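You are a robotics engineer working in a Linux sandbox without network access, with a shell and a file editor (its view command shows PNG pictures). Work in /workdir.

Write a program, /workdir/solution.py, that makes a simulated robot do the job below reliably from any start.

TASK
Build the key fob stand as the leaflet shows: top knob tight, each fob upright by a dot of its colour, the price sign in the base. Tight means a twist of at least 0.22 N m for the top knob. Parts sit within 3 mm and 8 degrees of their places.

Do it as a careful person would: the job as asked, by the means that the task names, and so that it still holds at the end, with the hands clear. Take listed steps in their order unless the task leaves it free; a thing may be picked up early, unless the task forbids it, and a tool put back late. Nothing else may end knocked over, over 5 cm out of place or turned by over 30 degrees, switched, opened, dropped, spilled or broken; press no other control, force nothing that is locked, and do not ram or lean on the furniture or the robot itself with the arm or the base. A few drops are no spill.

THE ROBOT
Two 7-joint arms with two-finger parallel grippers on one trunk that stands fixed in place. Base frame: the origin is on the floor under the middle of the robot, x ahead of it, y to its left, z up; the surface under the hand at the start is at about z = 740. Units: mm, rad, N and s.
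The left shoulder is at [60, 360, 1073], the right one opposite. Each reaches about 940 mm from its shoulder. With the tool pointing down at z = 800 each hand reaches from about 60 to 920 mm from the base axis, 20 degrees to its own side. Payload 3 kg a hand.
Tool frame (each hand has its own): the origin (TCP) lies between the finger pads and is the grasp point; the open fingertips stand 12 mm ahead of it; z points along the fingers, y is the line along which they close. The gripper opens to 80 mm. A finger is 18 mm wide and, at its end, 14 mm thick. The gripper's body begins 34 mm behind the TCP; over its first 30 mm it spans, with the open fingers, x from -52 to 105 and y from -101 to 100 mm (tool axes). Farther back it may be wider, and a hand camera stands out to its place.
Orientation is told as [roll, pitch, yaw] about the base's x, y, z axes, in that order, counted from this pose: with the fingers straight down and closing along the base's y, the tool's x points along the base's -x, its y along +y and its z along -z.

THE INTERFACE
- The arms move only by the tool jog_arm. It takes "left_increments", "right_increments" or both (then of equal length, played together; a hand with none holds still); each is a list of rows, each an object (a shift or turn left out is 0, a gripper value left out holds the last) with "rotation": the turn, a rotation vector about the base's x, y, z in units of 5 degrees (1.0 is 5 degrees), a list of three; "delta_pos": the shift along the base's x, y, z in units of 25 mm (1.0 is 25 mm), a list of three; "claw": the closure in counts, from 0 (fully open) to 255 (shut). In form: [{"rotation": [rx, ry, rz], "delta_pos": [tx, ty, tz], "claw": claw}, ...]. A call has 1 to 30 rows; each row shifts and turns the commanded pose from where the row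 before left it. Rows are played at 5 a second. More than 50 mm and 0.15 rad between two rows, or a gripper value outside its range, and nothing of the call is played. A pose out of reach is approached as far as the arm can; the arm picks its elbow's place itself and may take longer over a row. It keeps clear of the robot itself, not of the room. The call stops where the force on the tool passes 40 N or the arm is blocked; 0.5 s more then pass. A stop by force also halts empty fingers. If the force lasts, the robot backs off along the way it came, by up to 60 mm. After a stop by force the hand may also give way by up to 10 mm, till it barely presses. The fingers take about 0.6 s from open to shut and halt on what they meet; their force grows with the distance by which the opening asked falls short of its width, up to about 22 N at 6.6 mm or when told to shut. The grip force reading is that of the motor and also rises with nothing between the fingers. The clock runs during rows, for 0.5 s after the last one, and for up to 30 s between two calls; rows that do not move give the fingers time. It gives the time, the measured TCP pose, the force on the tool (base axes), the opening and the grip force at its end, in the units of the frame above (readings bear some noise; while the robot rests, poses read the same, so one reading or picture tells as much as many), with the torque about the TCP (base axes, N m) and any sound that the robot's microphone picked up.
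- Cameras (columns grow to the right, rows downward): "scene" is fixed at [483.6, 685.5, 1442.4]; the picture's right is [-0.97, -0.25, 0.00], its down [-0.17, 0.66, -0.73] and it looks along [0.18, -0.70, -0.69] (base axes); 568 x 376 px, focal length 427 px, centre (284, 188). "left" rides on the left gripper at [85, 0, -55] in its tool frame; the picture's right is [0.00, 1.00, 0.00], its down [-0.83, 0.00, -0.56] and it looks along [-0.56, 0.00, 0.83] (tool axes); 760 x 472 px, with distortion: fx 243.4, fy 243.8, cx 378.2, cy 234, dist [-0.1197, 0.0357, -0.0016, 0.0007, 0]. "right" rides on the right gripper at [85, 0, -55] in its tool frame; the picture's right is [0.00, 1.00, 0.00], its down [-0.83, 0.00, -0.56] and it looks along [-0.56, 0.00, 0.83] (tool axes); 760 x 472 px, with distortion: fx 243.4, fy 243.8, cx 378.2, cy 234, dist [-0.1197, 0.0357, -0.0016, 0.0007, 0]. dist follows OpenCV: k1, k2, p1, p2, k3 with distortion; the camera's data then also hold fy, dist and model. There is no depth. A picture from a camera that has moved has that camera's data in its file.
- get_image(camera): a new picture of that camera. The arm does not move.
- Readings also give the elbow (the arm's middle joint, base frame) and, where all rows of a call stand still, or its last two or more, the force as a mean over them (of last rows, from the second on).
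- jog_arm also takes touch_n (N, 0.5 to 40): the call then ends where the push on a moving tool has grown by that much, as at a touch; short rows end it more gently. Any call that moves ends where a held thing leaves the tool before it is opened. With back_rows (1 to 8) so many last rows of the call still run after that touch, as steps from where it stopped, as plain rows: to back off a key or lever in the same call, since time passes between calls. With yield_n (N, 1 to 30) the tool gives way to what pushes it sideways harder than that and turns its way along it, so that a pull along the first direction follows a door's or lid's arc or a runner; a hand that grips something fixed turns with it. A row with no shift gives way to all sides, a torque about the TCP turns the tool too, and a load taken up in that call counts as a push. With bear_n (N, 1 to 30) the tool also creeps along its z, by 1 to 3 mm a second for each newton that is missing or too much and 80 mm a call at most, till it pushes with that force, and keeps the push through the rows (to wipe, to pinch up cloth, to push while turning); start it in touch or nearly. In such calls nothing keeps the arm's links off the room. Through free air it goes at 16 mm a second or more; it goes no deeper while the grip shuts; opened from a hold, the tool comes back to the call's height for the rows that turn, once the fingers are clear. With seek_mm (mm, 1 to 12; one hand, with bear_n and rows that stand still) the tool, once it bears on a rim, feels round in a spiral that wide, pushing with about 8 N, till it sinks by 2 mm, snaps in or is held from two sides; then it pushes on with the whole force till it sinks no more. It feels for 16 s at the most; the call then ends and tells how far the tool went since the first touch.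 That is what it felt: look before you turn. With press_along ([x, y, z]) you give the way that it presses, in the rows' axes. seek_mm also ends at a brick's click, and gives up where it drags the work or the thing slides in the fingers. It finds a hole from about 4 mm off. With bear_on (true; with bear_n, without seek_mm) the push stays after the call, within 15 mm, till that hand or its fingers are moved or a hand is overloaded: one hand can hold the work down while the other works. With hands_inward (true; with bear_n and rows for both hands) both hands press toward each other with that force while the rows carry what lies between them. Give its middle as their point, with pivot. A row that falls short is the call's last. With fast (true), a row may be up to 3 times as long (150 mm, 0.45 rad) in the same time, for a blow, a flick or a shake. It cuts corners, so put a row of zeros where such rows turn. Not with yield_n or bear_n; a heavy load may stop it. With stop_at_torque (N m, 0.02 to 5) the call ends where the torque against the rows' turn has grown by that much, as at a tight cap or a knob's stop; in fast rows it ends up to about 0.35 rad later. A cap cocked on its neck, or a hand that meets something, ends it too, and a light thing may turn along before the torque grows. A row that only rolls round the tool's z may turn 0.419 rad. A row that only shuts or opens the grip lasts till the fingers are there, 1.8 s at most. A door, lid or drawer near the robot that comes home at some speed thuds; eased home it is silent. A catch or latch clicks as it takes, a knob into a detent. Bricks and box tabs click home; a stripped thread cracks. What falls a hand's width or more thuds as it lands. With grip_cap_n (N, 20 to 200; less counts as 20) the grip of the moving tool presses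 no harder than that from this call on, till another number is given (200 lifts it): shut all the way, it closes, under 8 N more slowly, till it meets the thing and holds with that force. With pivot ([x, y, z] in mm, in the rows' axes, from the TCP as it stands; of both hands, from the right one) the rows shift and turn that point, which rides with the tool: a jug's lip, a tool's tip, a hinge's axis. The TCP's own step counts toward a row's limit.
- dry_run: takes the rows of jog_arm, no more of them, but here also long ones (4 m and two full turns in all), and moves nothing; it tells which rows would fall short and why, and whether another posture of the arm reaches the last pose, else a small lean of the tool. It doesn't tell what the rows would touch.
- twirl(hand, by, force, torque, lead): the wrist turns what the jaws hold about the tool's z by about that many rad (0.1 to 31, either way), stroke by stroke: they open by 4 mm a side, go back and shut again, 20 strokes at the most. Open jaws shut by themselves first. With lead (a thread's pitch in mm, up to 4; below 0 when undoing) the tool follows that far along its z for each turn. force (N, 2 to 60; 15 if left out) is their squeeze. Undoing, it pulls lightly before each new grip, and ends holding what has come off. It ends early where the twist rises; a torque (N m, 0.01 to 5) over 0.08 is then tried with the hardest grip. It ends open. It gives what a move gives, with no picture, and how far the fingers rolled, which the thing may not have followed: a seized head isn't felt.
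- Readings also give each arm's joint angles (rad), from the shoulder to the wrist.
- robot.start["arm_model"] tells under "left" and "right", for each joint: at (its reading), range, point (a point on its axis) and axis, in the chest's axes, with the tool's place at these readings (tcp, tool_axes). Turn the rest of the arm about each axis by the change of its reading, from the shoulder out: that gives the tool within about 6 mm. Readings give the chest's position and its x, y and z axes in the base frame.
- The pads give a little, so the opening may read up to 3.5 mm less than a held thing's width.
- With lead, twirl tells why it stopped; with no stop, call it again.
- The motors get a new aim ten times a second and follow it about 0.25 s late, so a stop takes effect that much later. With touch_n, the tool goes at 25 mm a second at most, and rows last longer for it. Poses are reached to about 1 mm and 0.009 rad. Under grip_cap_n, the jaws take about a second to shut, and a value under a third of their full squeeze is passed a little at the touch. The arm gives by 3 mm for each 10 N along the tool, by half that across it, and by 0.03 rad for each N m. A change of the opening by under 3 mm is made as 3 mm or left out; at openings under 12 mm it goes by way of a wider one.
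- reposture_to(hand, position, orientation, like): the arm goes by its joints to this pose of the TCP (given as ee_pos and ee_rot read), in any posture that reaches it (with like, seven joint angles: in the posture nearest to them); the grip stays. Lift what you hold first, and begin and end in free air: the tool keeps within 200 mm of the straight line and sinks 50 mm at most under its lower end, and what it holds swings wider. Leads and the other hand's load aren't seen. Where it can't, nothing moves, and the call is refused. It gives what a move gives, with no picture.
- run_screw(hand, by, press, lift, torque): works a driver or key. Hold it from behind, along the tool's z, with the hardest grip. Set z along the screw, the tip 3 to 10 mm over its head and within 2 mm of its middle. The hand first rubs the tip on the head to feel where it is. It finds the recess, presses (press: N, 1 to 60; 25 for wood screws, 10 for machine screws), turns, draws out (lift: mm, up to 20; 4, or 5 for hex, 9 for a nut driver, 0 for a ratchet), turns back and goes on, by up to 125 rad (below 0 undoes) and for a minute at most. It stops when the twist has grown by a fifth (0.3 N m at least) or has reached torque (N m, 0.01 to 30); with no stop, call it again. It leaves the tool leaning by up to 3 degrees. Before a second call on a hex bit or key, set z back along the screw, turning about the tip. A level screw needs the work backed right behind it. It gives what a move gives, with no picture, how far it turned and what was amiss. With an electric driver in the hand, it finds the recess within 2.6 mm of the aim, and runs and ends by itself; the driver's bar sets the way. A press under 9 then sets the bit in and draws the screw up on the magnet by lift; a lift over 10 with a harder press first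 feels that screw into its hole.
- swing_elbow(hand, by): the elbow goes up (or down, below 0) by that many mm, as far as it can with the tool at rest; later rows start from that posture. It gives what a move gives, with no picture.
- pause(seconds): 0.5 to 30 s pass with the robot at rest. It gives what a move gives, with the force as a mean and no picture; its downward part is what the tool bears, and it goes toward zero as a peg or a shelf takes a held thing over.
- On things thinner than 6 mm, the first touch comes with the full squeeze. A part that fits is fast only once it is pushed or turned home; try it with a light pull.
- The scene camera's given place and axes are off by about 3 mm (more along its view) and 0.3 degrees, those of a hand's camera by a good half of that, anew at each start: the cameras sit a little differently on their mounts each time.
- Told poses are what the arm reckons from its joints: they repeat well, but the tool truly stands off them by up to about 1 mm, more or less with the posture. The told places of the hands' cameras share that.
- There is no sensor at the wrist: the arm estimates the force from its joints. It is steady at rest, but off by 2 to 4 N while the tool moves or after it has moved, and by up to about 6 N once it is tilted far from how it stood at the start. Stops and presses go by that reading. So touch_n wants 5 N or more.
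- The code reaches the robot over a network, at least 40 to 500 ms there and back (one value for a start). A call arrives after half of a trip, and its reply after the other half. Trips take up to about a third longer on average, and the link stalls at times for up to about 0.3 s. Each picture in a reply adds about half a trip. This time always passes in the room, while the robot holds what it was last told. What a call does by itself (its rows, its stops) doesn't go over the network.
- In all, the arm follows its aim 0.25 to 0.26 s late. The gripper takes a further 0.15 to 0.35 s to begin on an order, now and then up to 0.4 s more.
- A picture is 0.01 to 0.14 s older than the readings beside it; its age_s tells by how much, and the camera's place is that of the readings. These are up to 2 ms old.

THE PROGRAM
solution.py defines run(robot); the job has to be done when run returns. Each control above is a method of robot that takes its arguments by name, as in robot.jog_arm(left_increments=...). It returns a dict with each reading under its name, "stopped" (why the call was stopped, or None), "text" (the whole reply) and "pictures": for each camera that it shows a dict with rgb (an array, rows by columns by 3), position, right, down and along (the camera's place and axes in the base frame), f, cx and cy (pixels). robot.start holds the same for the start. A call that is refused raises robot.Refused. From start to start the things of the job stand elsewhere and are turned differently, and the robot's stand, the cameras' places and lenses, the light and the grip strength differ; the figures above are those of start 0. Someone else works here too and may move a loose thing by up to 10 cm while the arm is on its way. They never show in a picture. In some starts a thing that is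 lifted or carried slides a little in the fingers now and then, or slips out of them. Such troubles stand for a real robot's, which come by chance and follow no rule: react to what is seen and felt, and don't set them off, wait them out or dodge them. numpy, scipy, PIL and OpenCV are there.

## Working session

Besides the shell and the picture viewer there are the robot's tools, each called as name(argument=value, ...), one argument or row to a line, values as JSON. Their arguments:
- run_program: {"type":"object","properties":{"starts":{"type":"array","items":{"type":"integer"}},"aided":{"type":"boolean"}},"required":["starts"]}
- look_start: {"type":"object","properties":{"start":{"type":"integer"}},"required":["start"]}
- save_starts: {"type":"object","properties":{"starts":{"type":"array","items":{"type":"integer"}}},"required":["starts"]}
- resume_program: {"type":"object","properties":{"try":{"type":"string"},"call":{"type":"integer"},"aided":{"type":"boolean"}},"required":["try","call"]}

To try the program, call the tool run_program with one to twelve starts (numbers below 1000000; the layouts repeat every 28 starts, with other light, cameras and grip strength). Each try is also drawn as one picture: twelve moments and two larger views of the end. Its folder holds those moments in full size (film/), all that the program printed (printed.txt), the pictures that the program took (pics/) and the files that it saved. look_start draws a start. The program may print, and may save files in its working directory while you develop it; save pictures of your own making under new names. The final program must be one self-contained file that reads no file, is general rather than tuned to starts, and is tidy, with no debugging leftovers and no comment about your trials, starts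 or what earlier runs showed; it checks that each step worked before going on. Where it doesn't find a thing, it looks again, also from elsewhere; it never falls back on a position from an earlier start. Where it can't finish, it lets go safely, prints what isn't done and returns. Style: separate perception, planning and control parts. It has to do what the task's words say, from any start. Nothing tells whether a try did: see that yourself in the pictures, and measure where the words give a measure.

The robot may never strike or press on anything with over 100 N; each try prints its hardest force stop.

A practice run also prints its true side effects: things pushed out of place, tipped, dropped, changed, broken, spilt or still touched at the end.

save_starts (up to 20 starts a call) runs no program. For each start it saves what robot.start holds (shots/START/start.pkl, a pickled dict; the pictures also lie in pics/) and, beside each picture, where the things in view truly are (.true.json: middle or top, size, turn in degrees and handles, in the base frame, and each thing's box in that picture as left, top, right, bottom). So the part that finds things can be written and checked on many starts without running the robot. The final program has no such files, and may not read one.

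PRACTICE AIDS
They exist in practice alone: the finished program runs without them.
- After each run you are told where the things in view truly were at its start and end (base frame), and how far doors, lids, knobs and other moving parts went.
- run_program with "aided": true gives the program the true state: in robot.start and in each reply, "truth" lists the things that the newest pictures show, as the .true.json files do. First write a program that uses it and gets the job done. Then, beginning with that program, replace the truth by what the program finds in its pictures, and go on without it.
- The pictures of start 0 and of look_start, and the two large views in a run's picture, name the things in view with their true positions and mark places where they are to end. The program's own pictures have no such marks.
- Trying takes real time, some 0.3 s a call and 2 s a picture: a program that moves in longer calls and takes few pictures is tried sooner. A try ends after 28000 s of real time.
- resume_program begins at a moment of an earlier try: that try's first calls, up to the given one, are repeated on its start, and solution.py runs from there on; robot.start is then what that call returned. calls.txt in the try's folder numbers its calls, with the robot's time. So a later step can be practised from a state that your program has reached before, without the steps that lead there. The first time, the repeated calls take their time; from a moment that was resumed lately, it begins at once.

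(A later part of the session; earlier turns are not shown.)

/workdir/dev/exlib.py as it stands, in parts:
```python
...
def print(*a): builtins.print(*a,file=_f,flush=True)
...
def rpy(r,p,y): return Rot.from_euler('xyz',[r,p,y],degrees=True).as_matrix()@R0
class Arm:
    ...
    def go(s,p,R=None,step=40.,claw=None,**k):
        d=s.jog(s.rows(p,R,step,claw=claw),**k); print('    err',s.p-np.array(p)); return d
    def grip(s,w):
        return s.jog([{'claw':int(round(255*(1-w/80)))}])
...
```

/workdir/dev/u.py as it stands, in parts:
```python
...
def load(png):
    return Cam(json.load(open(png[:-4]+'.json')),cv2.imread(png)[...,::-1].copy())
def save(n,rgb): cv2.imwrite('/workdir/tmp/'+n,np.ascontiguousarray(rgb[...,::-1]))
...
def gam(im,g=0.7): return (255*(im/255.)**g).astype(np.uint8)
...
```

run_program(
  starts=[28,29,30,31,32,33,34,35,36,37,38,39],
)

```text
start 28: the program ran to its end; ended at 16 s after 16 calls; force stops 0; side effects: none; picture: runs/010_start28/film.png
truly, at the start (base frame, mm): stand base middle [710.0, -51.0, 847.0], turned -104.0 degrees; short sleeve middle [552.0, -41.0, 750.0], turned -76.0 degrees; long sleeve middle [588.0, 247.0, 767.0], turned -62.0 degrees; orange sleeve middle [688.0, 358.0, 762.0], turned -148.0 degrees; large tier middle [770.0, 176.0, 755.0], turned -16.0 degrees; small tier middle [770.0, -241.0, 755.0], turned -121.0 degrees; red key fob middle [528.0, -184.0, 778.0], turned -104.0 degrees; blue key fob middle [514.0, -244.0, 778.0], turned -104.0 degrees; red key fob middle [567.0, -194.0, 778.0], turned -104.0 degrees; blue key fob middle [552.0, -254.0, 778.0], turned -104.0 degrees; red key fob middle [606.0, -203.0, 778.0], turned -104.0 degrees; blue key fob middle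 [591.0, -263.0, 778.0], turned -104.0 degrees; red key fob middle [645.0, -213.0, 778.0], turned -104.0 degrees; blue key fob middle [630.0, -273.0, 778.0], turned -104.0 degrees; green key fob middle [499.0, -305.0, 778.0], turned -104.0 degrees; green key fob middle [538.0, -314.0, 778.0], turned -104.0 degrees
truly, at the end (base frame, mm): stand base middle [710.0, -51.0, 847.0], turned -104.0 degrees; short sleeve middle [552.0, -41.0, 750.0], turned -76.0 degrees; long sleeve middle [588.0, 247.0, 767.0], turned -62.0 degrees; orange sleeve middle [688.0, 358.0, 762.0], turned -148.0 degrees; large tier middle [770.0, 176.0, 755.0], turned -16.0 degrees; small tier middle [770.0, -241.0, 755.0], turned -121.0 degrees; red key fob middle [528.0, -184.0, 778.0], turned -104.0 degrees; blue key fob middle [514.0, -244.0, 778.0], turned -104.0 degrees; red key fob middle [567.0, -194.0, 778.0], turned -104.0 degrees; blue key fob middle [552.0, -254.0, 778.0], turned -104.0 degrees; red key fob middle [606.0, -203.0, 778.0], turned -104.0 degrees; blue key fob middle [591.0, -263.0, 778.0], turned -104.0 degrees; red key fob middle [645.0, -213.0, 778.0], turned -104.0 degrees; blue key fob middle [630.0, -273.0, 778.0], turned -104.0 degrees; green key fob middle [499.0, -305.0, 778.0], turned -104.0 degrees; green key fob middle [538.0, -314.0, 778.0], turned -104.0 degrees

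start 29: the program ran to its end; ended at 18 s after 16 calls; force stops 0; side effects: none; picture: runs/010_start29/film.png
truly, at the start (base frame, mm): stand base middle [718.0, 57.0, 847.0], turned -85.0 degrees; short sleeve middle [518.0, 119.0, 750.0], turned -52.0 degrees; long sleeve middle [507.0, 262.0, 767.0], turned -116.0 degrees; orange sleeve middle [574.0, 364.0, 762.0], turned 0.0 degrees; large tier middle [734.0, 283.0, 755.0], turned 105.0 degrees; small tier middle [776.0, -113.0, 755.0], turned -68.0 degrees; red key fob middle [564.0, -150.0, 778.0], turned -82.0 degrees; blue key fob middle [573.0, -212.0, 778.0], turned -82.0 degrees; red key fob middle [604.0, -145.0, 778.0], turned -82.0 degrees; blue key fob middle [612.0, -206.0, 778.0], turned -82.0 degrees; red key fob middle [643.0, -139.0, 778.0], turned -82.0 degrees; blue key fob middle [652.0, -200.0, 778.0], turned -82.0 degrees; red key fob middle [683.0, -133.0, 778.0], turned -82.0 degrees; blue key fob middle [692.0, -195.0, 778.0], turned -82.0 degrees; green key fob middle [581.0, -273.0, 778.0], turned -82.0 degrees; green key fob middle [621.0, -267.0, 778.0], turned -82.0 degrees
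truly, at the end (base frame, mm): stand base middle [718.0, 57.0, 847.0], turned -85.0 degrees; short sleeve middle [518.0, 119.0, 750.0], turned -52.0 degrees; long sleeve middle [507.0, 262.0, 767.0], turned -116.0 degrees; orange sleeve middle [574.0, 364.0, 762.0], turned 0.0 degrees; large tier middle [734.0, 283.0, 755.0], turned 105.0 degrees; small tier middle [776.0, -113.0, 755.0], turned -68.0 degrees; red key fob middle [564.0, -150.0, 778.0], turned -82.0 degrees; blue key fob middle [573.0, -212.0, 778.0], turned -82.0 degrees; red key fob middle [604.0, -145.0, 778.0], turned -82.0 degrees; blue key fob middle [612.0, -206.0, 778.0], turned -82.0 degrees; red key fob middle [643.0, -139.0, 778.0], turned -82.0 degrees; blue key fob middle [652.0, -200.0, 778.0], turned -82.0 degrees; red key fob middle [683.0, -133.0, 778.0], turned -82.0 degrees; blue key fob middle [692.0, -195.0, 778.0], turned -82.0 degrees; green key fob middle [581.0, -273.0, 778.0], turned -82.0 degrees; green key fob middle [621.0, -267.0, 778.0], turned -82.0 degrees

start 30: the program ran to its end; ended at 18 s after 16 calls; force stops 0; side effects: none; picture: runs/010_start30/film.png
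truly, at the start (base frame, mm): stand base middle [709.0, 96.0, 847.0], turned -101.0 degrees; short sleeve middle [623.0, 316.0, 750.0], turned -36.0 degrees; long sleeve middle [665.0, 433.0, 767.0], turned -40.0 degrees; orange sleeve middle [536.0, 102.0, 762.0], turned 149.0 degrees; large tier middle [846.0, 415.0, 755.0], turned -121.0 degrees; small tier middle [786.0, -87.0, 755.0], turned -89.0 degrees; red key fob middle [558.0, -79.0, 778.0], turned -94.0 degrees; blue key fob middle [553.0, -141.0, 778.0], turned -94.0 degrees; red key fob middle [598.0, -82.0, 778.0], turned -94.0 degrees; blue key fob middle [593.0, -144.0, 778.0], turned -94.0 degrees; red key fob middle [638.0, -85.0, 778.0], turned -94.0 degrees; blue key fob middle [633.0, -147.0, 778.0], turned -94.0 degrees; red key fob middle [678.0, -89.0, 778.0], turned -94.0 degrees; blue key fob middle [673.0, -150.0, 778.0], turned -94.0 degrees; green key fob middle [548.0, -203.0, 778.0], turned -94.0 degrees; green key fob middle [588.0, -206.0, 778.0], turned -94.0 degrees
truly, at the end (base frame, mm): stand base middle [709.0, 96.0, 847.0], turned -101.0 degrees; short sleeve middle [623.0, 316.0, 750.0], turned -36.0 degrees; long sleeve middle [665.0, 433.0, 767.0], turned -40.0 degrees; orange sleeve middle [536.0, 102.0, 762.0], turned 149.0 degrees; large tier middle [846.0, 415.0, 755.0], turned -121.0 degrees; small tier middle [786.0, -87.0, 755.0], turned -89.0 degrees; red key fob middle [558.0, -79.0, 778.0], turned -94.0 degrees; blue key fob middle [553.0, -141.0, 778.0], turned -94.0 degrees; red key fob middle [598.0, -82.0, 778.0], turned -94.0 degrees; blue key fob middle [593.0, -144.0, 778.0], turned -94.0 degrees; red key fob middle [638.0, -85.0, 778.0], turned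 -94.0 degrees; blue key fob middle [633.0, -147.0, 778.0], turned -94.0 degrees; red key fob middle [678.0, -89.0, 778.0], turned -94.0 degrees; blue key fob middle [673.0, -150.0, 778.0], turned -94.0 degrees; green key fob middle [548.0, -203.0, 778.0], turned -94.0 degrees; green key fob middle [588.0, -206.0, 778.0], turned -94.0 degrees

start 31: the program ran to its end; ended at 16 s after 16 calls; force stops 0; side effects: none; picture: runs/010_start31/film.png
truly, at the start (base frame, mm): stand base middle [674.0, -112.0, 847.0], turned -93.0 degrees; short sleeve middle [698.0, 306.0, 750.0], turned 176.0 degrees; long sleeve middle [508.0, -76.0, 767.0], turned -50.0 degrees; orange sleeve middle [548.0, 163.0, 762.0], turned -111.0 degrees; large tier middle [696.0, 99.0, 755.0], turned -19.0 degrees; small tier middle [776.0, -295.0, 755.0], turned -94.0 degrees; red key fob middle [530.0, -263.0, 778.0], turned -94.0 degrees; blue key fob middle [525.0, -325.0, 778.0], turned -94.0 degrees; red key fob middle [570.0, -266.0, 778.0], turned -94.0 degrees; blue key fob middle [565.0, -328.0, 778.0], turned -94.0 degrees; red key fob middle [609.0, -269.0, 778.0], turned -94.0 degrees; blue key fob middle [605.0, -331.0, 778.0], turned -94.0 degrees; red key fob middle [649.0, -272.0, 778.0], turned -94.0 degrees; blue key fob middle [645.0, -334.0, 778.0], turned -94.0 degrees; green key fob middle [520.0, -387.0, 778.0], turned -94.0 degrees; green key fob middle [560.0, -390.0, 778.0], turned -94.0 degrees
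truly, at the end (base frame, mm): stand base middle [674.0, -112.0, 847.0], turned -93.0 degrees; short sleeve middle [698.0, 306.0, 750.0], turned 176.0 degrees; long sleeve middle [508.0, -76.0, 767.0], turned -50.0 degrees; orange sleeve middle [548.0, 163.0, 762.0], turned -111.0 degrees; large tier middle [696.0, 99.0, 755.0], turned -19.0 degrees; small tier middle [776.0, -295.0, 755.0], turned -94.0 degrees; red key fob middle [530.0, -263.0, 778.0], turned -94.0 degrees; blue key fob middle [525.0, -325.0, 778.0], turned -94.0 degrees; red key fob middle [570.0, -266.0, 778.0], turned -94.0 degrees; blue key fob middle [565.0, -328.0, 778.0], turned -94.0 degrees; red key fob middle [609.0, -269.0, 778.0], turned -94.0 degrees; blue key fob middle [605.0, -331.0, 778.0], turned -94.0 degrees; red key fob middle [649.0, -272.0, 778.0], turned -94.0 degrees; blue key fob middle [645.0, -334.0, 778.0], turned -94.0 degrees; green key fob middle [520.0, -387.0, 778.0], turned -94.0 degrees; green key fob middle [560.0, -390.0, 778.0], turned -94.0 degrees

start 32: the program ran to its end; ended at 19 s after 16 calls; force stops 0; side effects: none; picture: runs/010_start32/film.png
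truly, at the start (base frame, mm): stand base middle [745.0, 139.0, 847.0], turned -125.0 degrees; short sleeve middle [607.0, 387.0, 750.0], turned 144.0 degrees; long sleeve middle [622.0, 316.0, 767.0], turned 110.0 degrees; orange sleeve middle [563.0, 71.0, 762.0], turned 125.0 degrees; large tier middle [785.0, 428.0, 755.0], turned 78.0 degrees; small tier middle [838.0, -64.0, 755.0], turned -163.0 degrees; red key fob middle [611.0, -89.0, 778.0], turned -84.0 degrees; blue key fob middle [617.0, -150.0, 778.0], turned -84.0 degrees; red key fob middle [651.0, -85.0, 778.0], turned -84.0 degrees; blue key fob middle [657.0, -146.0, 778.0], turned -84.0 degrees; red key fob middle [691.0, -81.0, 778.0], turned -84.0 degrees; blue key fob middle [697.0, -142.0, 778.0], turned -84.0 degrees; red key fob middle [731.0, -76.0, 778.0], turned -84.0 degrees; blue key fob middle [737.0, -138.0, 778.0], turned -84.0 degrees; green key fob middle [624.0, -212.0, 778.0], turned -84.0 degrees; green key fob middle [664.0, -208.0, 778.0], turned -84.0 degrees
truly, at the end (base frame, mm): stand base middle [745.0, 139.0, 847.0], turned -125.0 degrees; short sleeve middle [607.0, 387.0, 750.0], turned 144.0 degrees; long sleeve middle [622.0, 316.0, 767.0], turned 110.0 degrees; orange sleeve middle [563.0, 71.0, 762.0], turned 125.0 degrees; large tier middle [785.0, 428.0, 755.0], turned 78.0 degrees; small tier middle [838.0, -64.0, 755.0], turned -163.0 degrees; red key fob middle [611.0, -89.0, 778.0], turned -84.0 degrees; blue key fob middle [617.0, -150.0, 778.0], turned -84.0 degrees; red key fob middle [651.0, -85.0, 778.0], turned -84.0 degrees; blue key fob middle [657.0, -146.0, 778.0], turned -84.0 degrees; red key fob middle [691.0, -81.0, 778.0], turned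 -84.0 degrees; blue key fob middle [697.0, -142.0, 778.0], turned -84.0 degrees; red key fob middle [731.0, -76.0, 778.0], turned -84.0 degrees; blue key fob middle [737.0, -138.0, 778.0], turned -84.0 degrees; green key fob middle [624.0, -212.0, 778.0], turned -84.0 degrees; green key fob middle [664.0, -208.0, 778.0], turned -84.0 degrees

start 33: the program ran to its end; ended at 19 s after 16 calls; force stops 0; side effects: none; picture: runs/010_start33/film.png
truly, at the start (base frame, mm): stand base middle [816.0, -79.0, 847.0], turned -101.0 degrees; short sleeve middle [683.0, -11.0, 750.0], turned -109.0 degrees; long sleeve middle [807.0, 309.0, 767.0], turned -42.0 degrees; orange sleeve middle [655.0, -121.0, 762.0], turned -128.0 degrees; large tier middle [906.0, 130.0, 755.0], turned -170.0 degrees; small tier middle [877.0, -255.0, 755.0], turned -172.0 degrees; red key fob middle [666.0, -230.0, 778.0], turned -99.0 degrees; blue key fob middle [656.0, -291.0, 778.0], turned -99.0 degrees; red key fob middle [705.0, -236.0, 778.0], turned -99.0 degrees; blue key fob middle [695.0, -297.0, 778.0], turned -99.0 degrees; red key fob middle [745.0, -243.0, 778.0], turned -99.0 degrees; blue key fob middle [735.0, -304.0, 778.0], turned -99.0 degrees; red key fob middle [784.0, -249.0, 778.0], turned -99.0 degrees; blue key fob middle [774.0, -310.0, 778.0], turned -99.0 degrees; green key fob middle [646.0, -352.0, 778.0], turned -99.0 degrees; green key fob middle [685.0, -359.0, 778.0], turned -99.0 degrees
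truly, at the end (base frame, mm): stand base middle [816.0, -79.0, 847.0], turned -101.0 degrees; short sleeve middle [683.0, -11.0, 750.0], turned -109.0 degrees; long sleeve middle [807.0, 309.0, 767.0], turned -42.0 degrees; orange sleeve middle [655.0, -121.0, 762.0], turned -128.0 degrees; large tier middle [906.0, 130.0, 755.0], turned -170.0 degrees; small tier middle [877.0, -255.0, 755.0], turned -172.0 degrees; red key fob middle [666.0, -230.0, 778.0], turned -99.0 degrees; blue key fob middle [656.0, -291.0, 778.0], turned -99.0 degrees; red key fob middle [705.0, -236.0, 778.0], turned -99.0 degrees; blue key fob middle [695.0, -297.0, 778.0], turned -99.0 degrees; red key fob middle [745.0, -243.0, 778.0], turned -99.0 degrees; blue key fob middle [735.0, -304.0, 778.0], turned -99.0 degrees; red key fob middle [784.0, -249.0, 778.0], turned -99.0 degrees; blue key fob middle [774.0, -310.0, 778.0], turned -99.0 degrees; green key fob middle [646.0, -352.0, 778.0], turned -99.0 degrees; green key fob middle [685.0, -359.0, 778.0], turned -99.0 degrees

start 34: the program ran to its end; ended at 23 s after 16 calls; force stops 0; side effects: none; picture: runs/010_start34/film.png
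truly, at the start (base frame, mm): stand base middle [759.0, 83.0, 847.0], turned -97.0 degrees; short sleeve middle [658.0, 229.0, 750.0], turned -155.0 degrees; long sleeve middle [914.0, 144.0, 767.0], turned 80.0 degrees; orange sleeve middle [584.0, 25.0, 762.0], turned 164.0 degrees; large tier middle [764.0, 379.0, 755.0], turned -87.0 degrees; small tier middle [842.0, -92.0, 755.0], turned -167.0 degrees; red key fob middle [610.0, -101.0, 778.0], turned -87.0 degrees; blue key fob middle [613.0, -163.0, 778.0], turned -87.0 degrees; red key fob middle [650.0, -98.0, 778.0], turned -87.0 degrees; blue key fob middle [653.0, -160.0, 778.0], turned -87.0 degrees; red key fob middle [690.0, -96.0, 778.0], turned -87.0 degrees; blue key fob middle [693.0, -158.0, 778.0], turned -87.0 degrees; red key fob middle [729.0, -94.0, 778.0], turned -87.0 degrees; blue key fob middle [733.0, -156.0, 778.0], turned -87.0 degrees; green key fob middle [616.0, -224.0, 778.0], turned -87.0 degrees; green key fob middle [656.0, -222.0, 778.0], turned -87.0 degrees
truly, at the end (base frame, mm): stand base middle [759.0, 83.0, 847.0], turned -97.0 degrees; short sleeve middle [658.0, 229.0, 750.0], turned -155.0 degrees; long sleeve middle [914.0, 144.0, 767.0], turned 80.0 degrees; orange sleeve middle [584.0, 25.0, 762.0], turned 164.0 degrees; large tier middle [764.0, 379.0, 755.0], turned -87.0 degrees; small tier middle [842.0, -92.0, 755.0], turned -167.0 degrees; red key fob middle [610.0, -101.0, 778.0], turned -87.0 degrees; blue key fob middle [613.0, -163.0, 778.0], turned -87.0 degrees; red key fob middle [650.0, -98.0, 778.0], turned -87.0 degrees; blue key fob middle [653.0, -160.0, 778.0], turned -87.0 degrees; red key fob middle [690.0, -96.0, 778.0], turned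 -87.0 degrees; blue key fob middle [693.0, -158.0, 778.0], turned -87.0 degrees; red key fob middle [729.0, -94.0, 778.0], turned -87.0 degrees; blue key fob middle [733.0, -156.0, 778.0], turned -87.0 degrees; green key fob middle [616.0, -224.0, 778.0], turned -87.0 degrees; green key fob middle [656.0, -222.0, 778.0], turned -87.0 degrees

start 35: the program ran to its end; ended at 19 s after 16 calls; force stops 0; side effects: none; picture: runs/010_start35/film.png
truly, at the start (base frame, mm): stand base middle [677.0, 181.0, 847.0], turned -64.0 degrees; short sleeve middle [527.0, 73.0, 750.0], turned 137.0 degrees; long sleeve middle [506.0, 318.0, 767.0], turned -113.0 degrees; orange sleeve middle [430.0, 385.0, 762.0], turned -177.0 degrees; large tier middle [656.0, 476.0, 755.0], turned -106.0 degrees; small tier middle [843.0, 7.0, 755.0], turned -6.0 degrees; red key fob middle [587.0, -61.0, 778.0], turned -75.0 degrees; blue key fob middle [603.0, -121.0, 778.0], turned -75.0 degrees; red key fob middle [626.0, -51.0, 778.0], turned -75.0 degrees; blue key fob middle [641.0, -111.0, 778.0], turned -75.0 degrees; red key fob middle [664.0, -41.0, 778.0], turned -75.0 degrees; blue key fob middle [680.0, -101.0, 778.0], turned -75.0 degrees; red key fob middle [703.0, -31.0, 778.0], turned -75.0 degrees; blue key fob middle [719.0, -91.0, 778.0], turned -75.0 degrees; green key fob middle [619.0, -181.0, 778.0], turned -75.0 degrees; green key fob middle [657.0, -171.0, 778.0], turned -75.0 degrees
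truly, at the end (base frame, mm): stand base middle [677.0, 181.0, 847.0], turned -64.0 degrees; short sleeve middle [527.0, 73.0, 750.0], turned 137.0 degrees; long sleeve middle [506.0, 318.0, 767.0], turned -113.0 degrees; orange sleeve middle [430.0, 385.0, 762.0], turned -177.0 degrees; large tier middle [656.0, 476.0, 755.0], turned -106.0 degrees; small tier middle [843.0, 7.0, 755.0], turned -6.0 degrees; red key fob middle [587.0, -61.0, 778.0], turned -75.0 degrees; blue key fob middle [603.0, -121.0, 778.0], turned -75.0 degrees; red key fob middle [626.0, -51.0, 778.0], turned -75.0 degrees; blue key fob middle [641.0, -111.0, 778.0], turned -75.0 degrees; red key fob middle [664.0, -41.0, 778.0], turned -75.0 degrees; blue key fob middle [680.0, -101.0, 778.0], turned -75.0 degrees; red key fob middle [703.0, -31.0, 778.0], turned -75.0 degrees; blue key fob middle [719.0, -91.0, 778.0], turned -75.0 degrees; green key fob middle [619.0, -181.0, 778.0], turned -75.0 degrees; green key fob middle [657.0, -171.0, 778.0], turned -75.0 degrees

start 36: the program ran to its end; ended at 24 s after 16 calls; force stops 0; side effects: none; picture: runs/010_start36/film.png
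truly, at the start (base frame, mm): stand base middle [767.0, -9.0, 847.0], turned -93.0 degrees; short sleeve middle [593.0, -47.0, 750.0], turned 86.0 degrees; long sleeve middle [618.0, 67.0, 767.0], turned -37.0 degrees; orange sleeve middle [677.0, 170.0, 762.0], turned -14.0 degrees; large tier middle [846.0, 207.0, 755.0], turned 82.0 degrees; small tier middle [894.0, -218.0, 755.0], turned 10.0 degrees; red key fob middle [608.0, -166.0, 778.0], turned -98.0 degrees; blue key fob middle [599.0, -228.0, 778.0], turned -98.0 degrees; red key fob middle [647.0, -172.0, 778.0], turned -98.0 degrees; blue key fob middle [639.0, -233.0, 778.0], turned -98.0 degrees; red key fob middle [687.0, -178.0, 778.0], turned -98.0 degrees; blue key fob middle [678.0, -239.0, 778.0], turned -98.0 degrees; red key fob middle [727.0, -183.0, 778.0], turned -98.0 degrees; blue key fob middle [718.0, -244.0, 778.0], turned -98.0 degrees; green key fob middle [591.0, -289.0, 778.0], turned -98.0 degrees; green key fob middle [630.0, -295.0, 778.0], turned -98.0 degrees
truly, at the end (base frame, mm): stand base middle [767.0, -9.0, 847.0], turned -93.0 degrees; short sleeve middle [593.0, -47.0, 750.0], turned 86.0 degrees; long sleeve middle [618.0, 67.0, 767.0], turned -37.0 degrees; orange sleeve middle [677.0, 170.0, 762.0], turned -14.0 degrees; large tier middle [846.0, 207.0, 755.0], turned 82.0 degrees; small tier middle [894.0, -218.0, 755.0], turned 10.0 degrees; red key fob middle [608.0, -166.0, 778.0], turned -98.0 degrees; blue key fob middle [599.0, -228.0, 778.0], turned -98.0 degrees; red key fob middle [647.0, -172.0, 778.0], turned -98.0 degrees; blue key fob middle [639.0, -233.0, 778.0], turned -98.0 degrees; red key fob middle [687.0, -178.0, 778.0], turned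 -98.0 degrees; blue key fob middle [678.0, -239.0, 778.0], turned -98.0 degrees; red key fob middle [727.0, -183.0, 778.0], turned -98.0 degrees; blue key fob middle [718.0, -244.0, 778.0], turned -98.0 degrees; green key fob middle [591.0, -289.0, 778.0], turned -98.0 degrees; green key fob middle [630.0, -295.0, 778.0], turned -98.0 degrees

start 37: the program ran to its end; ended at 25 s after 16 calls; force stops 0; side effects: none; picture: runs/010_start37/film.png
truly, at the start (base frame, mm): stand base middle [726.0, -56.0, 847.0], turned -100.0 degrees; short sleeve middle [575.0, 98.0, 750.0], turned -51.0 degrees; long sleeve middle [854.0, 60.0, 767.0], turned -64.0 degrees; orange sleeve middle [615.0, 240.0, 762.0], turned -22.0 degrees; large tier middle [827.0, 234.0, 755.0], turned -35.0 degrees; small tier middle [762.0, -245.0, 755.0], turned -8.0 degrees; red key fob middle [537.0, -202.0, 778.0], turned -105.0 degrees; blue key fob middle [521.0, -262.0, 778.0], turned -105.0 degrees; red key fob middle [576.0, -213.0, 778.0], turned -105.0 degrees; blue key fob middle [560.0, -273.0, 778.0], turned -105.0 degrees; red key fob middle [614.0, -223.0, 778.0], turned -105.0 degrees; blue key fob middle [598.0, -283.0, 778.0], turned -105.0 degrees; red key fob middle [653.0, -233.0, 778.0], turned -105.0 degrees; blue key fob middle [637.0, -293.0, 778.0], turned -105.0 degrees; green key fob middle [505.0, -322.0, 778.0], turned -105.0 degrees; green key fob middle [544.0, -332.0, 778.0], turned -105.0 degrees
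truly, at the end (base frame, mm): stand base middle [726.0, -56.0, 847.0], turned -100.0 degrees; short sleeve middle [575.0, 98.0, 750.0], turned -51.0 degrees; long sleeve middle [854.0, 60.0, 767.0], turned -64.0 degrees; orange sleeve middle [615.0, 240.0, 762.0], turned -22.0 degrees; large tier middle [827.0, 234.0, 755.0], turned -35.0 degrees; small tier middle [762.0, -245.0, 755.0], turned -8.0 degrees; red key fob middle [537.0, -202.0, 778.0], turned -105.0 degrees; blue key fob middle [521.0, -262.0, 778.0], turned -105.0 degrees; red key fob middle [576.0, -213.0, 778.0], turned -105.0 degrees; blue key fob middle [560.0, -273.0, 778.0], turned -105.0 degrees; red key fob middle [614.0, -223.0, 778.0], turned -105.0 degrees; blue key fob middle [598.0, -283.0, 778.0], turned -105.0 degrees; red key fob middle [653.0, -233.0, 778.0], turned -105.0 degrees; blue key fob middle [637.0, -293.0, 778.0], turned -105.0 degrees; green key fob middle [505.0, -322.0, 778.0], turned -105.0 degrees; green key fob middle [544.0, -332.0, 778.0], turned -105.0 degrees

start 38: the program ran to its end; ended at 24 s after 16 calls; force stops 0; side effects: none; picture: runs/010_start38/film.png
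truly, at the start (base frame, mm): stand base middle [859.0, 67.0, 847.0], turned -107.0 degrees; short sleeve middle [647.0, 448.0, 750.0], turned -8.0 degrees; long sleeve middle [675.0, -64.0, 767.0], turned -6.0 degrees; orange sleeve middle [680.0, 78.0, 762.0], turned -28.0 degrees; large tier middle [826.0, 340.0, 755.0], turned 122.0 degrees; small tier middle [910.0, -126.0, 755.0], turned -76.0 degrees; red key fob middle [681.0, -130.0, 778.0], turned -88.0 degrees; blue key fob middle [683.0, -192.0, 778.0], turned -88.0 degrees; red key fob middle [721.0, -129.0, 778.0], turned -88.0 degrees; blue key fob middle [723.0, -191.0, 778.0], turned -88.0 degrees; red key fob middle [761.0, -128.0, 778.0], turned -88.0 degrees; blue key fob middle [763.0, -190.0, 778.0], turned -88.0 degrees; red key fob middle [801.0, -126.0, 778.0], turned -88.0 degrees; blue key fob middle [803.0, -188.0, 778.0], turned -88.0 degrees; green key fob middle [685.0, -254.0, 778.0], turned -88.0 degrees; green key fob middle [725.0, -253.0, 778.0], turned -88.0 degrees
truly, at the end (base frame, mm): stand base middle [859.0, 67.0, 847.0], turned -107.0 degrees; short sleeve middle [647.0, 448.0, 750.0], turned -8.0 degrees; long sleeve middle [675.0, -64.0, 767.0], turned -6.0 degrees; orange sleeve middle [680.0, 78.0, 762.0], turned -28.0 degrees; large tier middle [826.0, 340.0, 755.0], turned 122.0 degrees; small tier middle [910.0, -126.0, 755.0], turned -76.0 degrees; red key fob middle [681.0, -130.0, 778.0], turned -88.0 degrees; blue key fob middle [683.0, -192.0, 778.0], turned -88.0 degrees; red key fob middle [721.0, -129.0, 778.0], turned -88.0 degrees; blue key fob middle [723.0, -191.0, 778.0], turned -88.0 degrees; red key fob middle [761.0, -128.0, 778.0], turned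 -88.0 degrees; blue key fob middle [763.0, -190.0, 778.0], turned -88.0 degrees; red key fob middle [801.0, -126.0, 778.0], turned -88.0 degrees; blue key fob middle [803.0, -188.0, 778.0], turned -88.0 degrees; green key fob middle [685.0, -254.0, 778.0], turned -88.0 degrees; green key fob middle [725.0, -253.0, 778.0], turned -88.0 degrees

start 39: the program ran to its end; ended at 19 s after 16 calls; force stops 0; side effects: none; picture: runs/010_start39/film.png
truly, at the start (base frame, mm): stand base middle [738.0, 17.0, 847.0], turned 130.0 degrees; short sleeve middle [550.0, 107.0, 750.0], turned 2.0 degrees; long sleeve middle [542.0, 197.0, 767.0], turned 139.0 degrees; orange sleeve middle [577.0, 335.0, 762.0], turned -133.0 degrees; large tier middle [850.0, 268.0, 755.0], turned 72.0 degrees; small tier middle [776.0, -198.0, 755.0], turned -175.0 degrees; red key fob middle [552.0, -173.0, 778.0], turned -94.0 degrees; blue key fob middle [547.0, -235.0, 778.0], turned -94.0 degrees; red key fob middle [592.0, -176.0, 778.0], turned -94.0 degrees; blue key fob middle [587.0, -238.0, 778.0], turned -94.0 degrees; red key fob middle [631.0, -179.0, 778.0], turned -94.0 degrees; blue key fob middle [627.0, -241.0, 778.0], turned -94.0 degrees; red key fob middle [671.0, -182.0, 778.0], turned -94.0 degrees; blue key fob middle [666.0, -244.0, 778.0], turned -94.0 degrees; green key fob middle [542.0, -297.0, 778.0], turned -94.0 degrees; green key fob middle [582.0, -300.0, 778.0], turned -94.0 degrees
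truly, at the end (base frame, mm): stand base middle [738.0, 17.0, 847.0], turned 130.0 degrees; short sleeve middle [550.0, 107.0, 750.0], turned 2.0 degrees; long sleeve middle [542.0, 197.0, 767.0], turned 139.0 degrees; orange sleeve middle [577.0, 335.0, 762.0], turned -133.0 degrees; large tier middle [850.0, 268.0, 755.0], turned 72.0 degrees; small tier middle [776.0, -198.0, 755.0], turned -175.0 degrees; red key fob middle [552.0, -173.0, 778.0], turned -94.0 degrees; blue key fob middle [547.0, -235.0, 778.0], turned -94.0 degrees; red key fob middle [592.0, -176.0, 778.0], turned -94.0 degrees; blue key fob middle [587.0, -238.0, 778.0], turned -94.0 degrees; red key fob middle [631.0, -179.0, 778.0], turned -94.0 degrees; blue key fob middle [627.0, -241.0, 778.0], turned -94.0 degrees; red key fob middle [671.0, -182.0, 778.0], turned -94.0 degrees; blue key fob middle [666.0, -244.0, 778.0], turned -94.0 degrees; green key fob middle [542.0, -297.0, 778.0], turned -94.0 degrees; green key fob middle [582.0, -300.0, 778.0], turned -94.0 degrees
```

```bash
cd /workdir && mkdir -p data && for s in 28 29 30 31 32 33 34 35 36 37 38 39; do cp runs/010_start$s/log.pkl data/survey$s.pkl; done; ls -la --time-style=full-iso runs/010_start*/log.pkl | awk '{print $7,$9}'
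cat > dev/ex8.py <<'E'
def run(robot):
    L=Arm(robot,'left'); A=Arm(robot,'right'); LOG=[]
    def pic(a,tag):
        p=a.pic()['pictures'][a.side]; LOG.append(dict(tag=tag,side=a.side,pic=p,p=a.p,R=a.R,q=a.q,w=a.w,elbow=a.d[a.side+'_elbow']))
    def at(a,tag,p,pitch,yaw,**k): a.go(p,rpy(0,pitch,yaw),**k); pic(a,tag)
    at(L,'f',[540,470,1080],0,0); at(A,'f',[540,-300,1080],0,0)
    for w in (55,40,20):
        L.grip(w); pic(L,'f'); A.grip(w); pic(A,'f')
    L.grip(55); A.grip(55)
    at(A,'rack',[560,-325,900],0,0)
    at(A,'rack',[525,-325,835],-22,-4)
    at(A,'rack',[530,-263,835],-22,-4)
    at(A,'fob',[530,-263,784],-22,-4)
    at(A,'rack',[530,-263,850],-22,-4)
    at(A,'rack',[590,-380,850],0,86)
    at(A,'sign',[740,-400,880],0,86)
    at(A,'sign',[740,-420,830],0,86)
    at(A,'sign',[740,-420,850],0,176)
    at(A,'small',[776,-295,840],0,176)
    at(A,'small',[776,-295,830],45,180)
    at(A,'small',[776,-295,790],45,180)
    at(A,'small',[776,-295,860],20,180)
    A.go([760,-350,860],rpy(0,0,90))
    at(A,'sign',[740,-420,840],-10,-4)
    at(A,'small',[776,-295,830],0,0)
    A.go([720,-295,1000],rpy(0,0,0))
    at(A,'post',[703.5,-113,1000],0,0)
    at(A,'post',[703.5,-113,965],0,0)
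    at(A,'post',[703.5,-113,975],0,90)
    at(A,'post',[703.5,-113,975],0,180)
    at(A,'post',[703.5,-113,975],45,190)
    at(A,'post',[703.5,-113,975],45,150)
    at(A,'post',[703.5,-113,975],45,110)
    A.go([703.5,-113,1000],rpy(0,0,90))
    at(A,'slot',[585,-107,1000],0,0)
    at(A,'slot',[585,-107,840],0,0)
    A.go([585,-107,1000]); A.go([500,-430,1050])
    at(L,'large',[696,99,1000],0,0)
    at(L,'large',[696,99,840],0,0)
    at(L,'large',[696,99,840],0,-90)
    at(L,'large',[696,99,840],0,-180)
    at(L,'large',[696,99,820],45,-195)
    at(L,'short',[698,306,800],45,-185)
    at(L,'short',[698,306,800],0,-90)
    at(L,'short',[698,306,800],0,0)
    L.go([698,306,850])
    at(L,'orange',[548,163,820],0,0)
    at(L,'knob',[531,76,800],0,0)
    pickle.dump(LOG,open('log.pkl','wb'))
E
cat dev/exlib.py dev/ex8.py > solution.py
```

```text
21:15:31.438895463 runs/010_start28/log.pkl
21:15:33.578895541 runs/010_start29/log.pkl
21:15:25.134895232 runs/010_start30/log.pkl
21:15:05.114894501 runs/010_start31/log.pkl
21:15:06.946894568 runs/010_start32/log.pkl
21:15:44.318895933 runs/010_start33/log.pkl
21:15:45.146895964 runs/010_start34/log.pkl
21:15:07.290894580 runs/010_start35/log.pkl
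21:15:10.782894708 runs/010_start36/log.pkl
21:15:50.210896149 runs/010_start37/log.pkl
21:15:47.428148689 runs/010_start38/log.pkl
21:15:28.202895344 runs/010_start39/log.pkl
```

run_program(
  starts=[3],
)

```text
start 3: the program ran to its end; ended at 126 s after 92 calls; force stops 0; side effects: none; picture: runs/011_start3/film.png
truly, at the start (base frame, mm): stand base middle [674.0, -111.0, 847.0], turned -93.0 degrees; short sleeve middle [698.0, 306.0, 750.0], turned 176.0 degrees; long sleeve middle [508.0, -76.0, 767.0], turned -50.0 degrees; orange sleeve middle [548.0, 163.0, 762.0], turned -111.0 degrees; large tier middle [696.0, 99.0, 755.0], turned -19.0 degrees; small tier middle [776.0, -295.0, 755.0], turned -94.0 degrees; red key fob middle [530.0, -263.0, 778.0], turned -94.0 degrees; blue key fob middle [525.0, -325.0, 778.0], turned -94.0 degrees; red key fob middle [570.0, -266.0, 778.0], turned -94.0 degrees; blue key fob middle [565.0, -328.0, 778.0], turned -94.0 degrees; red key fob middle [610.0, -269.0, 778.0], turned -94.0 degrees; blue key fob middle [605.0, -331.0, 778.0], turned -94.0 degrees; red key fob middle [649.0, -272.0, 778.0], turned -94.0 degrees; blue key fob middle [645.0, -334.0, 778.0], turned -94.0 degrees; green key fob middle [520.0, -387.0, 778.0], turned -94.0 degrees; green key fob middle [560.0, -390.0, 778.0], turned -94.0 degrees
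truly, at the end (base frame, mm): stand base middle [674.0, -111.0, 847.0], turned -93.0 degrees; short sleeve middle [698.0, 306.0, 750.0], turned 176.0 degrees; long sleeve middle [508.0, -76.0, 767.0], turned -50.0 degrees; orange sleeve middle [530.0, 215.0, 762.0], turned -110.0 degrees; large tier middle [696.0, 99.0, 755.0], turned -19.0 degrees; small tier middle [776.0, -295.0, 755.0], turned -94.0 degrees; red key fob middle [530.0, -263.0, 778.0], turned -94.0 degrees; blue key fob middle [525.0, -325.0, 778.0], turned -94.0 degrees; red key fob middle [570.0, -266.0, 778.0], turned -94.0 degrees; blue key fob middle [565.0, -328.0, 778.0], turned -94.0 degrees; red key fob middle [610.0, -269.0, 778.0], turned -94.0 degrees; blue key fob middle [605.0, -331.0, 778.0], turned -94.0 degrees; red key fob middle [649.0, -272.0, 778.0], turned -94.0 degrees; blue key fob middle [645.0, -334.0, 778.0], turned -94.0 degrees; green key fob middle [520.0, -387.0, 778.0], turned -94.0 degrees; green key fob middle [560.0, -390.0, 778.0], turned -94.0 degrees
```

```bash
cd /workdir && cp runs/011_start3/log.pkl data/close3.pkl && cp runs/005_start3/log.pkl data/cal3.pkl && cat > dev/t1.py <<'E'
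import sys; sys.path.insert(0,'dev')
from u import *
L=pickle.load(open('data/close3.pkl','rb'))
for i,l in enumerate(L): print(i,l['tag'],l['side'][0],l['p'],np.degrees(Rot.from_matrix(l['R']@np.diag([-1.,1,-1])).as_euler('xyz')).round(0),l['q'],round(l['w'],1))
def grid(ids):
    ims=[gam(L[i]['pic']['rgb'][:410,130:630],0.75) for i in ids]
    return np.vstack([np.hstack(ims[k:k+3]) for k in range(0,len(ims),3)])
save('a.png',grid([9,11,13,15,16,19,25,28,32,37,38,41]))
E
python3 dev/t1.py | cut -c1-150
```

```text
0 f l [ 540.   470.1 1080. ] [-0.  0.  0.] [ 0.11 -0.18 -0.33  2.24 -0.06  1.07 -0.18] 80.0
1 f r [ 540.4 -299.7 1080.1] [-0.  0.  0.] [ 0.05 -0.19  0.07  2.26  0.02  1.07  0.11] 80.0
2 f l [ 540.   470.3 1080. ] [0. 0. 0.] [ 0.11 -0.18 -0.33  2.24 -0.07  1.07 -0.17] 55.1
3 f r [ 540.  -300.  1079.5] [0. 0. 0.] [ 0.05 -0.2   0.07  2.27  0.02  1.07  0.11] 55.1
4 f l [ 540.   470.3 1080. ] [0. 0. 0.] [ 0.11 -0.18 -0.33  2.24 -0.07  1.07 -0.17] 40.0
5 f r [ 540.1 -300.  1079.5] [0. 0. 0.] [ 0.05 -0.2   0.07  2.27  0.02  1.07  0.11] 40.0
6 f l [ 540.   470.3 1080. ] [0. 0. 0.] [ 0.11 -0.18 -0.33  2.24 -0.07  1.07 -0.17] 20.0
7 f r [ 540.1 -300.  1079.5] [0. 0. 0.] [ 0.05 -0.2   0.07  2.27  0.02  1.07  0.11] 20.0
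8 rack r [ 559.7 -325.4  899.6] [0. 0. 0.] [ 0.02  0.14  0.05  2.39 -0.01  0.61  0.08] 55.1
9 rack r [ 524.5 -325.5  835.1] [  0. -22.  -4.] [ 0.48  0.28 -0.46  2.7  -0.36 -0.21  0.5 ] 55.1
10 rack r [ 529.9 -263.6  834.7] [ -0. -22.  -4.] [ 0.74  0.31 -0.53  2.66 -0.23 -0.15  0.55] 55.1
11 fob r [ 530.  -262.8  784.5] [ -0. -22.  -4.] [ 0.64  0.49 -0.43  2.61 -0.22 -0.29  0.58] 55.1
12 rack r [ 529.6 -262.4  850. ] [  0. -22.  -4.] [ 0.79  0.26 -0.58  2.67 -0.2  -0.12  0.52] 55.1
13 rack r [ 589.  -380.3  849.8] [ 0.  0. 86.] [-0.65  0.39  0.58  2.28 -0.39  0.57 -1.26] 55.1
14 sign r [ 739.8 -400.3  880.1] [ 0.  0. 86.] [-0.49  0.7   0.51  1.65 -0.41  0.9  -1.32] 55.1
15 sign r [ 739.3 -419.8  830.8] [ 0.  0. 86.] [-0.49  0.78  0.47  1.64 -0.45  0.83 -1.33] 55.1
16 sign r [ 739.6 -420.   850. ] [  0.   0. 176.] [-0.7   0.86  0.75  1.63 -0.69  0.93 -2.78] 55.1
17 small r [ 775.5 -295.3  839.9] [  0.   0. 176.] [-0.44  0.97  0.72  1.44 -0.7   1.   -2.63] 55.1
18 small r [ 775.6 -295.2  829.9] [ -0.  45. 180.] [-0.34  0.83  0.39  1.66 -2.16  0.18 -1.22] 55.1
19 small r [ 775.4 -295.2  790.2] [ -0.  45. 180.] [-0.35  0.92  0.41  1.62 -2.27  0.22 -1.15] 55.1
20 small r [ 775.5 -295.4  860.1] [ -0.  20. 180.] [-0.52  0.82  0.67  1.73 -0.95  0.53 -2.44] 55.1
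21 sign r [ 740.5 -420.2  840.5] [  0. -10.  -4.] [-0.26  0.65  0.17  1.82 -0.2   0.51  0.11] 55.1
22 small r [ 776.3 -296.3  830.3] [ 0. -0.  0.] [-0.07  0.83  0.2   1.47 -0.19  0.86  0.19] 55.1
23 post r [ 704.  -114.4 1000. ] [ 0. -0.  0.] [ 0.1   0.52  0.33  1.56 -0.18  1.1   0.47] 55.1
24 post r [ 703.6 -113.5  965.2] [ 0. -0.  0.] [ 0.1   0.55  0.32  1.59 -0.19  1.03  0.48] 55.1
25 post r [ 703.9 -113.4  975.5] [ 0.  0. 90.] [-0.08  0.59  0.56  1.57 -0.35  1.08 -1.  ] 55.1
26 post r [ 703.7 -113.8  975.6] [   0.    0. -180.] [-0.28  0.69  0.83  1.56 -0.55  1.13 -2.47] 55.1
27 post r [ 703.8 -112.4  976.3] [  -1.   45. -171.] [-0.12  0.44  0.43  1.95 -1.62  0.19 -1.57] 55.1
28 post r [ 703.6 -113.4  975.3] [ -0.  45. 149.] [ 0.07  0.45  0.45  1.87 -1.3   0.83 -1.25] 55.1
29 post r [ 703.6 -113.   975.3] [ -0.  45. 109.] [ 0.24  0.68  0.42  1.45 -1.02  1.46 -0.96] 55.1
30 slot r [ 586.  -107.6 1001. ] [-0. -0. -0.] [-0.04  0.2   0.51  2.03 -0.12  0.94  0.54] 55.1
31 slot r [ 585.3 -107.4  840.3] [-0. -0. -0.] [ 0.02  0.5   0.43  2.09 -0.35  0.62  0.69] 55.1
32 large l [696.4  99.9 999.8] [0. 0. 0.] [ 0.45  0.49 -0.08  1.56  0.04  1.09  0.37] 55.1
33 large l [696.7  99.2 840.6] [ 0. -0.  0.] [ 0.44  0.71 -0.06  1.64  0.05  0.79  0.36] 55.1
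34 large l [696.2  99.1 840.2] [  0.   0. -90.] [ 0.18  0.73  0.24  1.64 -0.23  0.8  -1.05] 55.1
35 large l [696.5  99.2 839.8] [ -0.   0. 180.] [-0.05  0.8   0.52  1.62 -0.5   0.86 -2.47] 55.1
36 large l [696.4  99.1 820. ] [  0.  45. 165.] [ 0.05  0.75  0.29  1.75 -2.33  0.19 -0.93] 55.1
37 short l [697.3 305.8 800.6] [  1.  45. 175.] [-0.4   0.73  0.44  1.88 -2.72  0.21 -0.73] 55.1
38 short l [698.  306.7 799.8] [  0.  -0. -90.] [-0.35  0.74  0.46  1.83 -0.49  0.69 -1.18] 55.1
39 short l [698.3 306.6 800.2] [ 0. -0.  0.] [-0.09  0.68  0.18  1.84 -0.19  0.63  0.21] 55.1
40 orange l [547.7 164.  820.5] [ 0. -0.  0.] [ 0.13  0.39  0.23  2.3  -0.2   0.46  0.53] 55.1
41 knob l [530.6  77.2 799.4] [ 0. -0.  0.] [ 0.27  0.5   0.25  2.2  -0.27  0.47  0.73] 55.1
```

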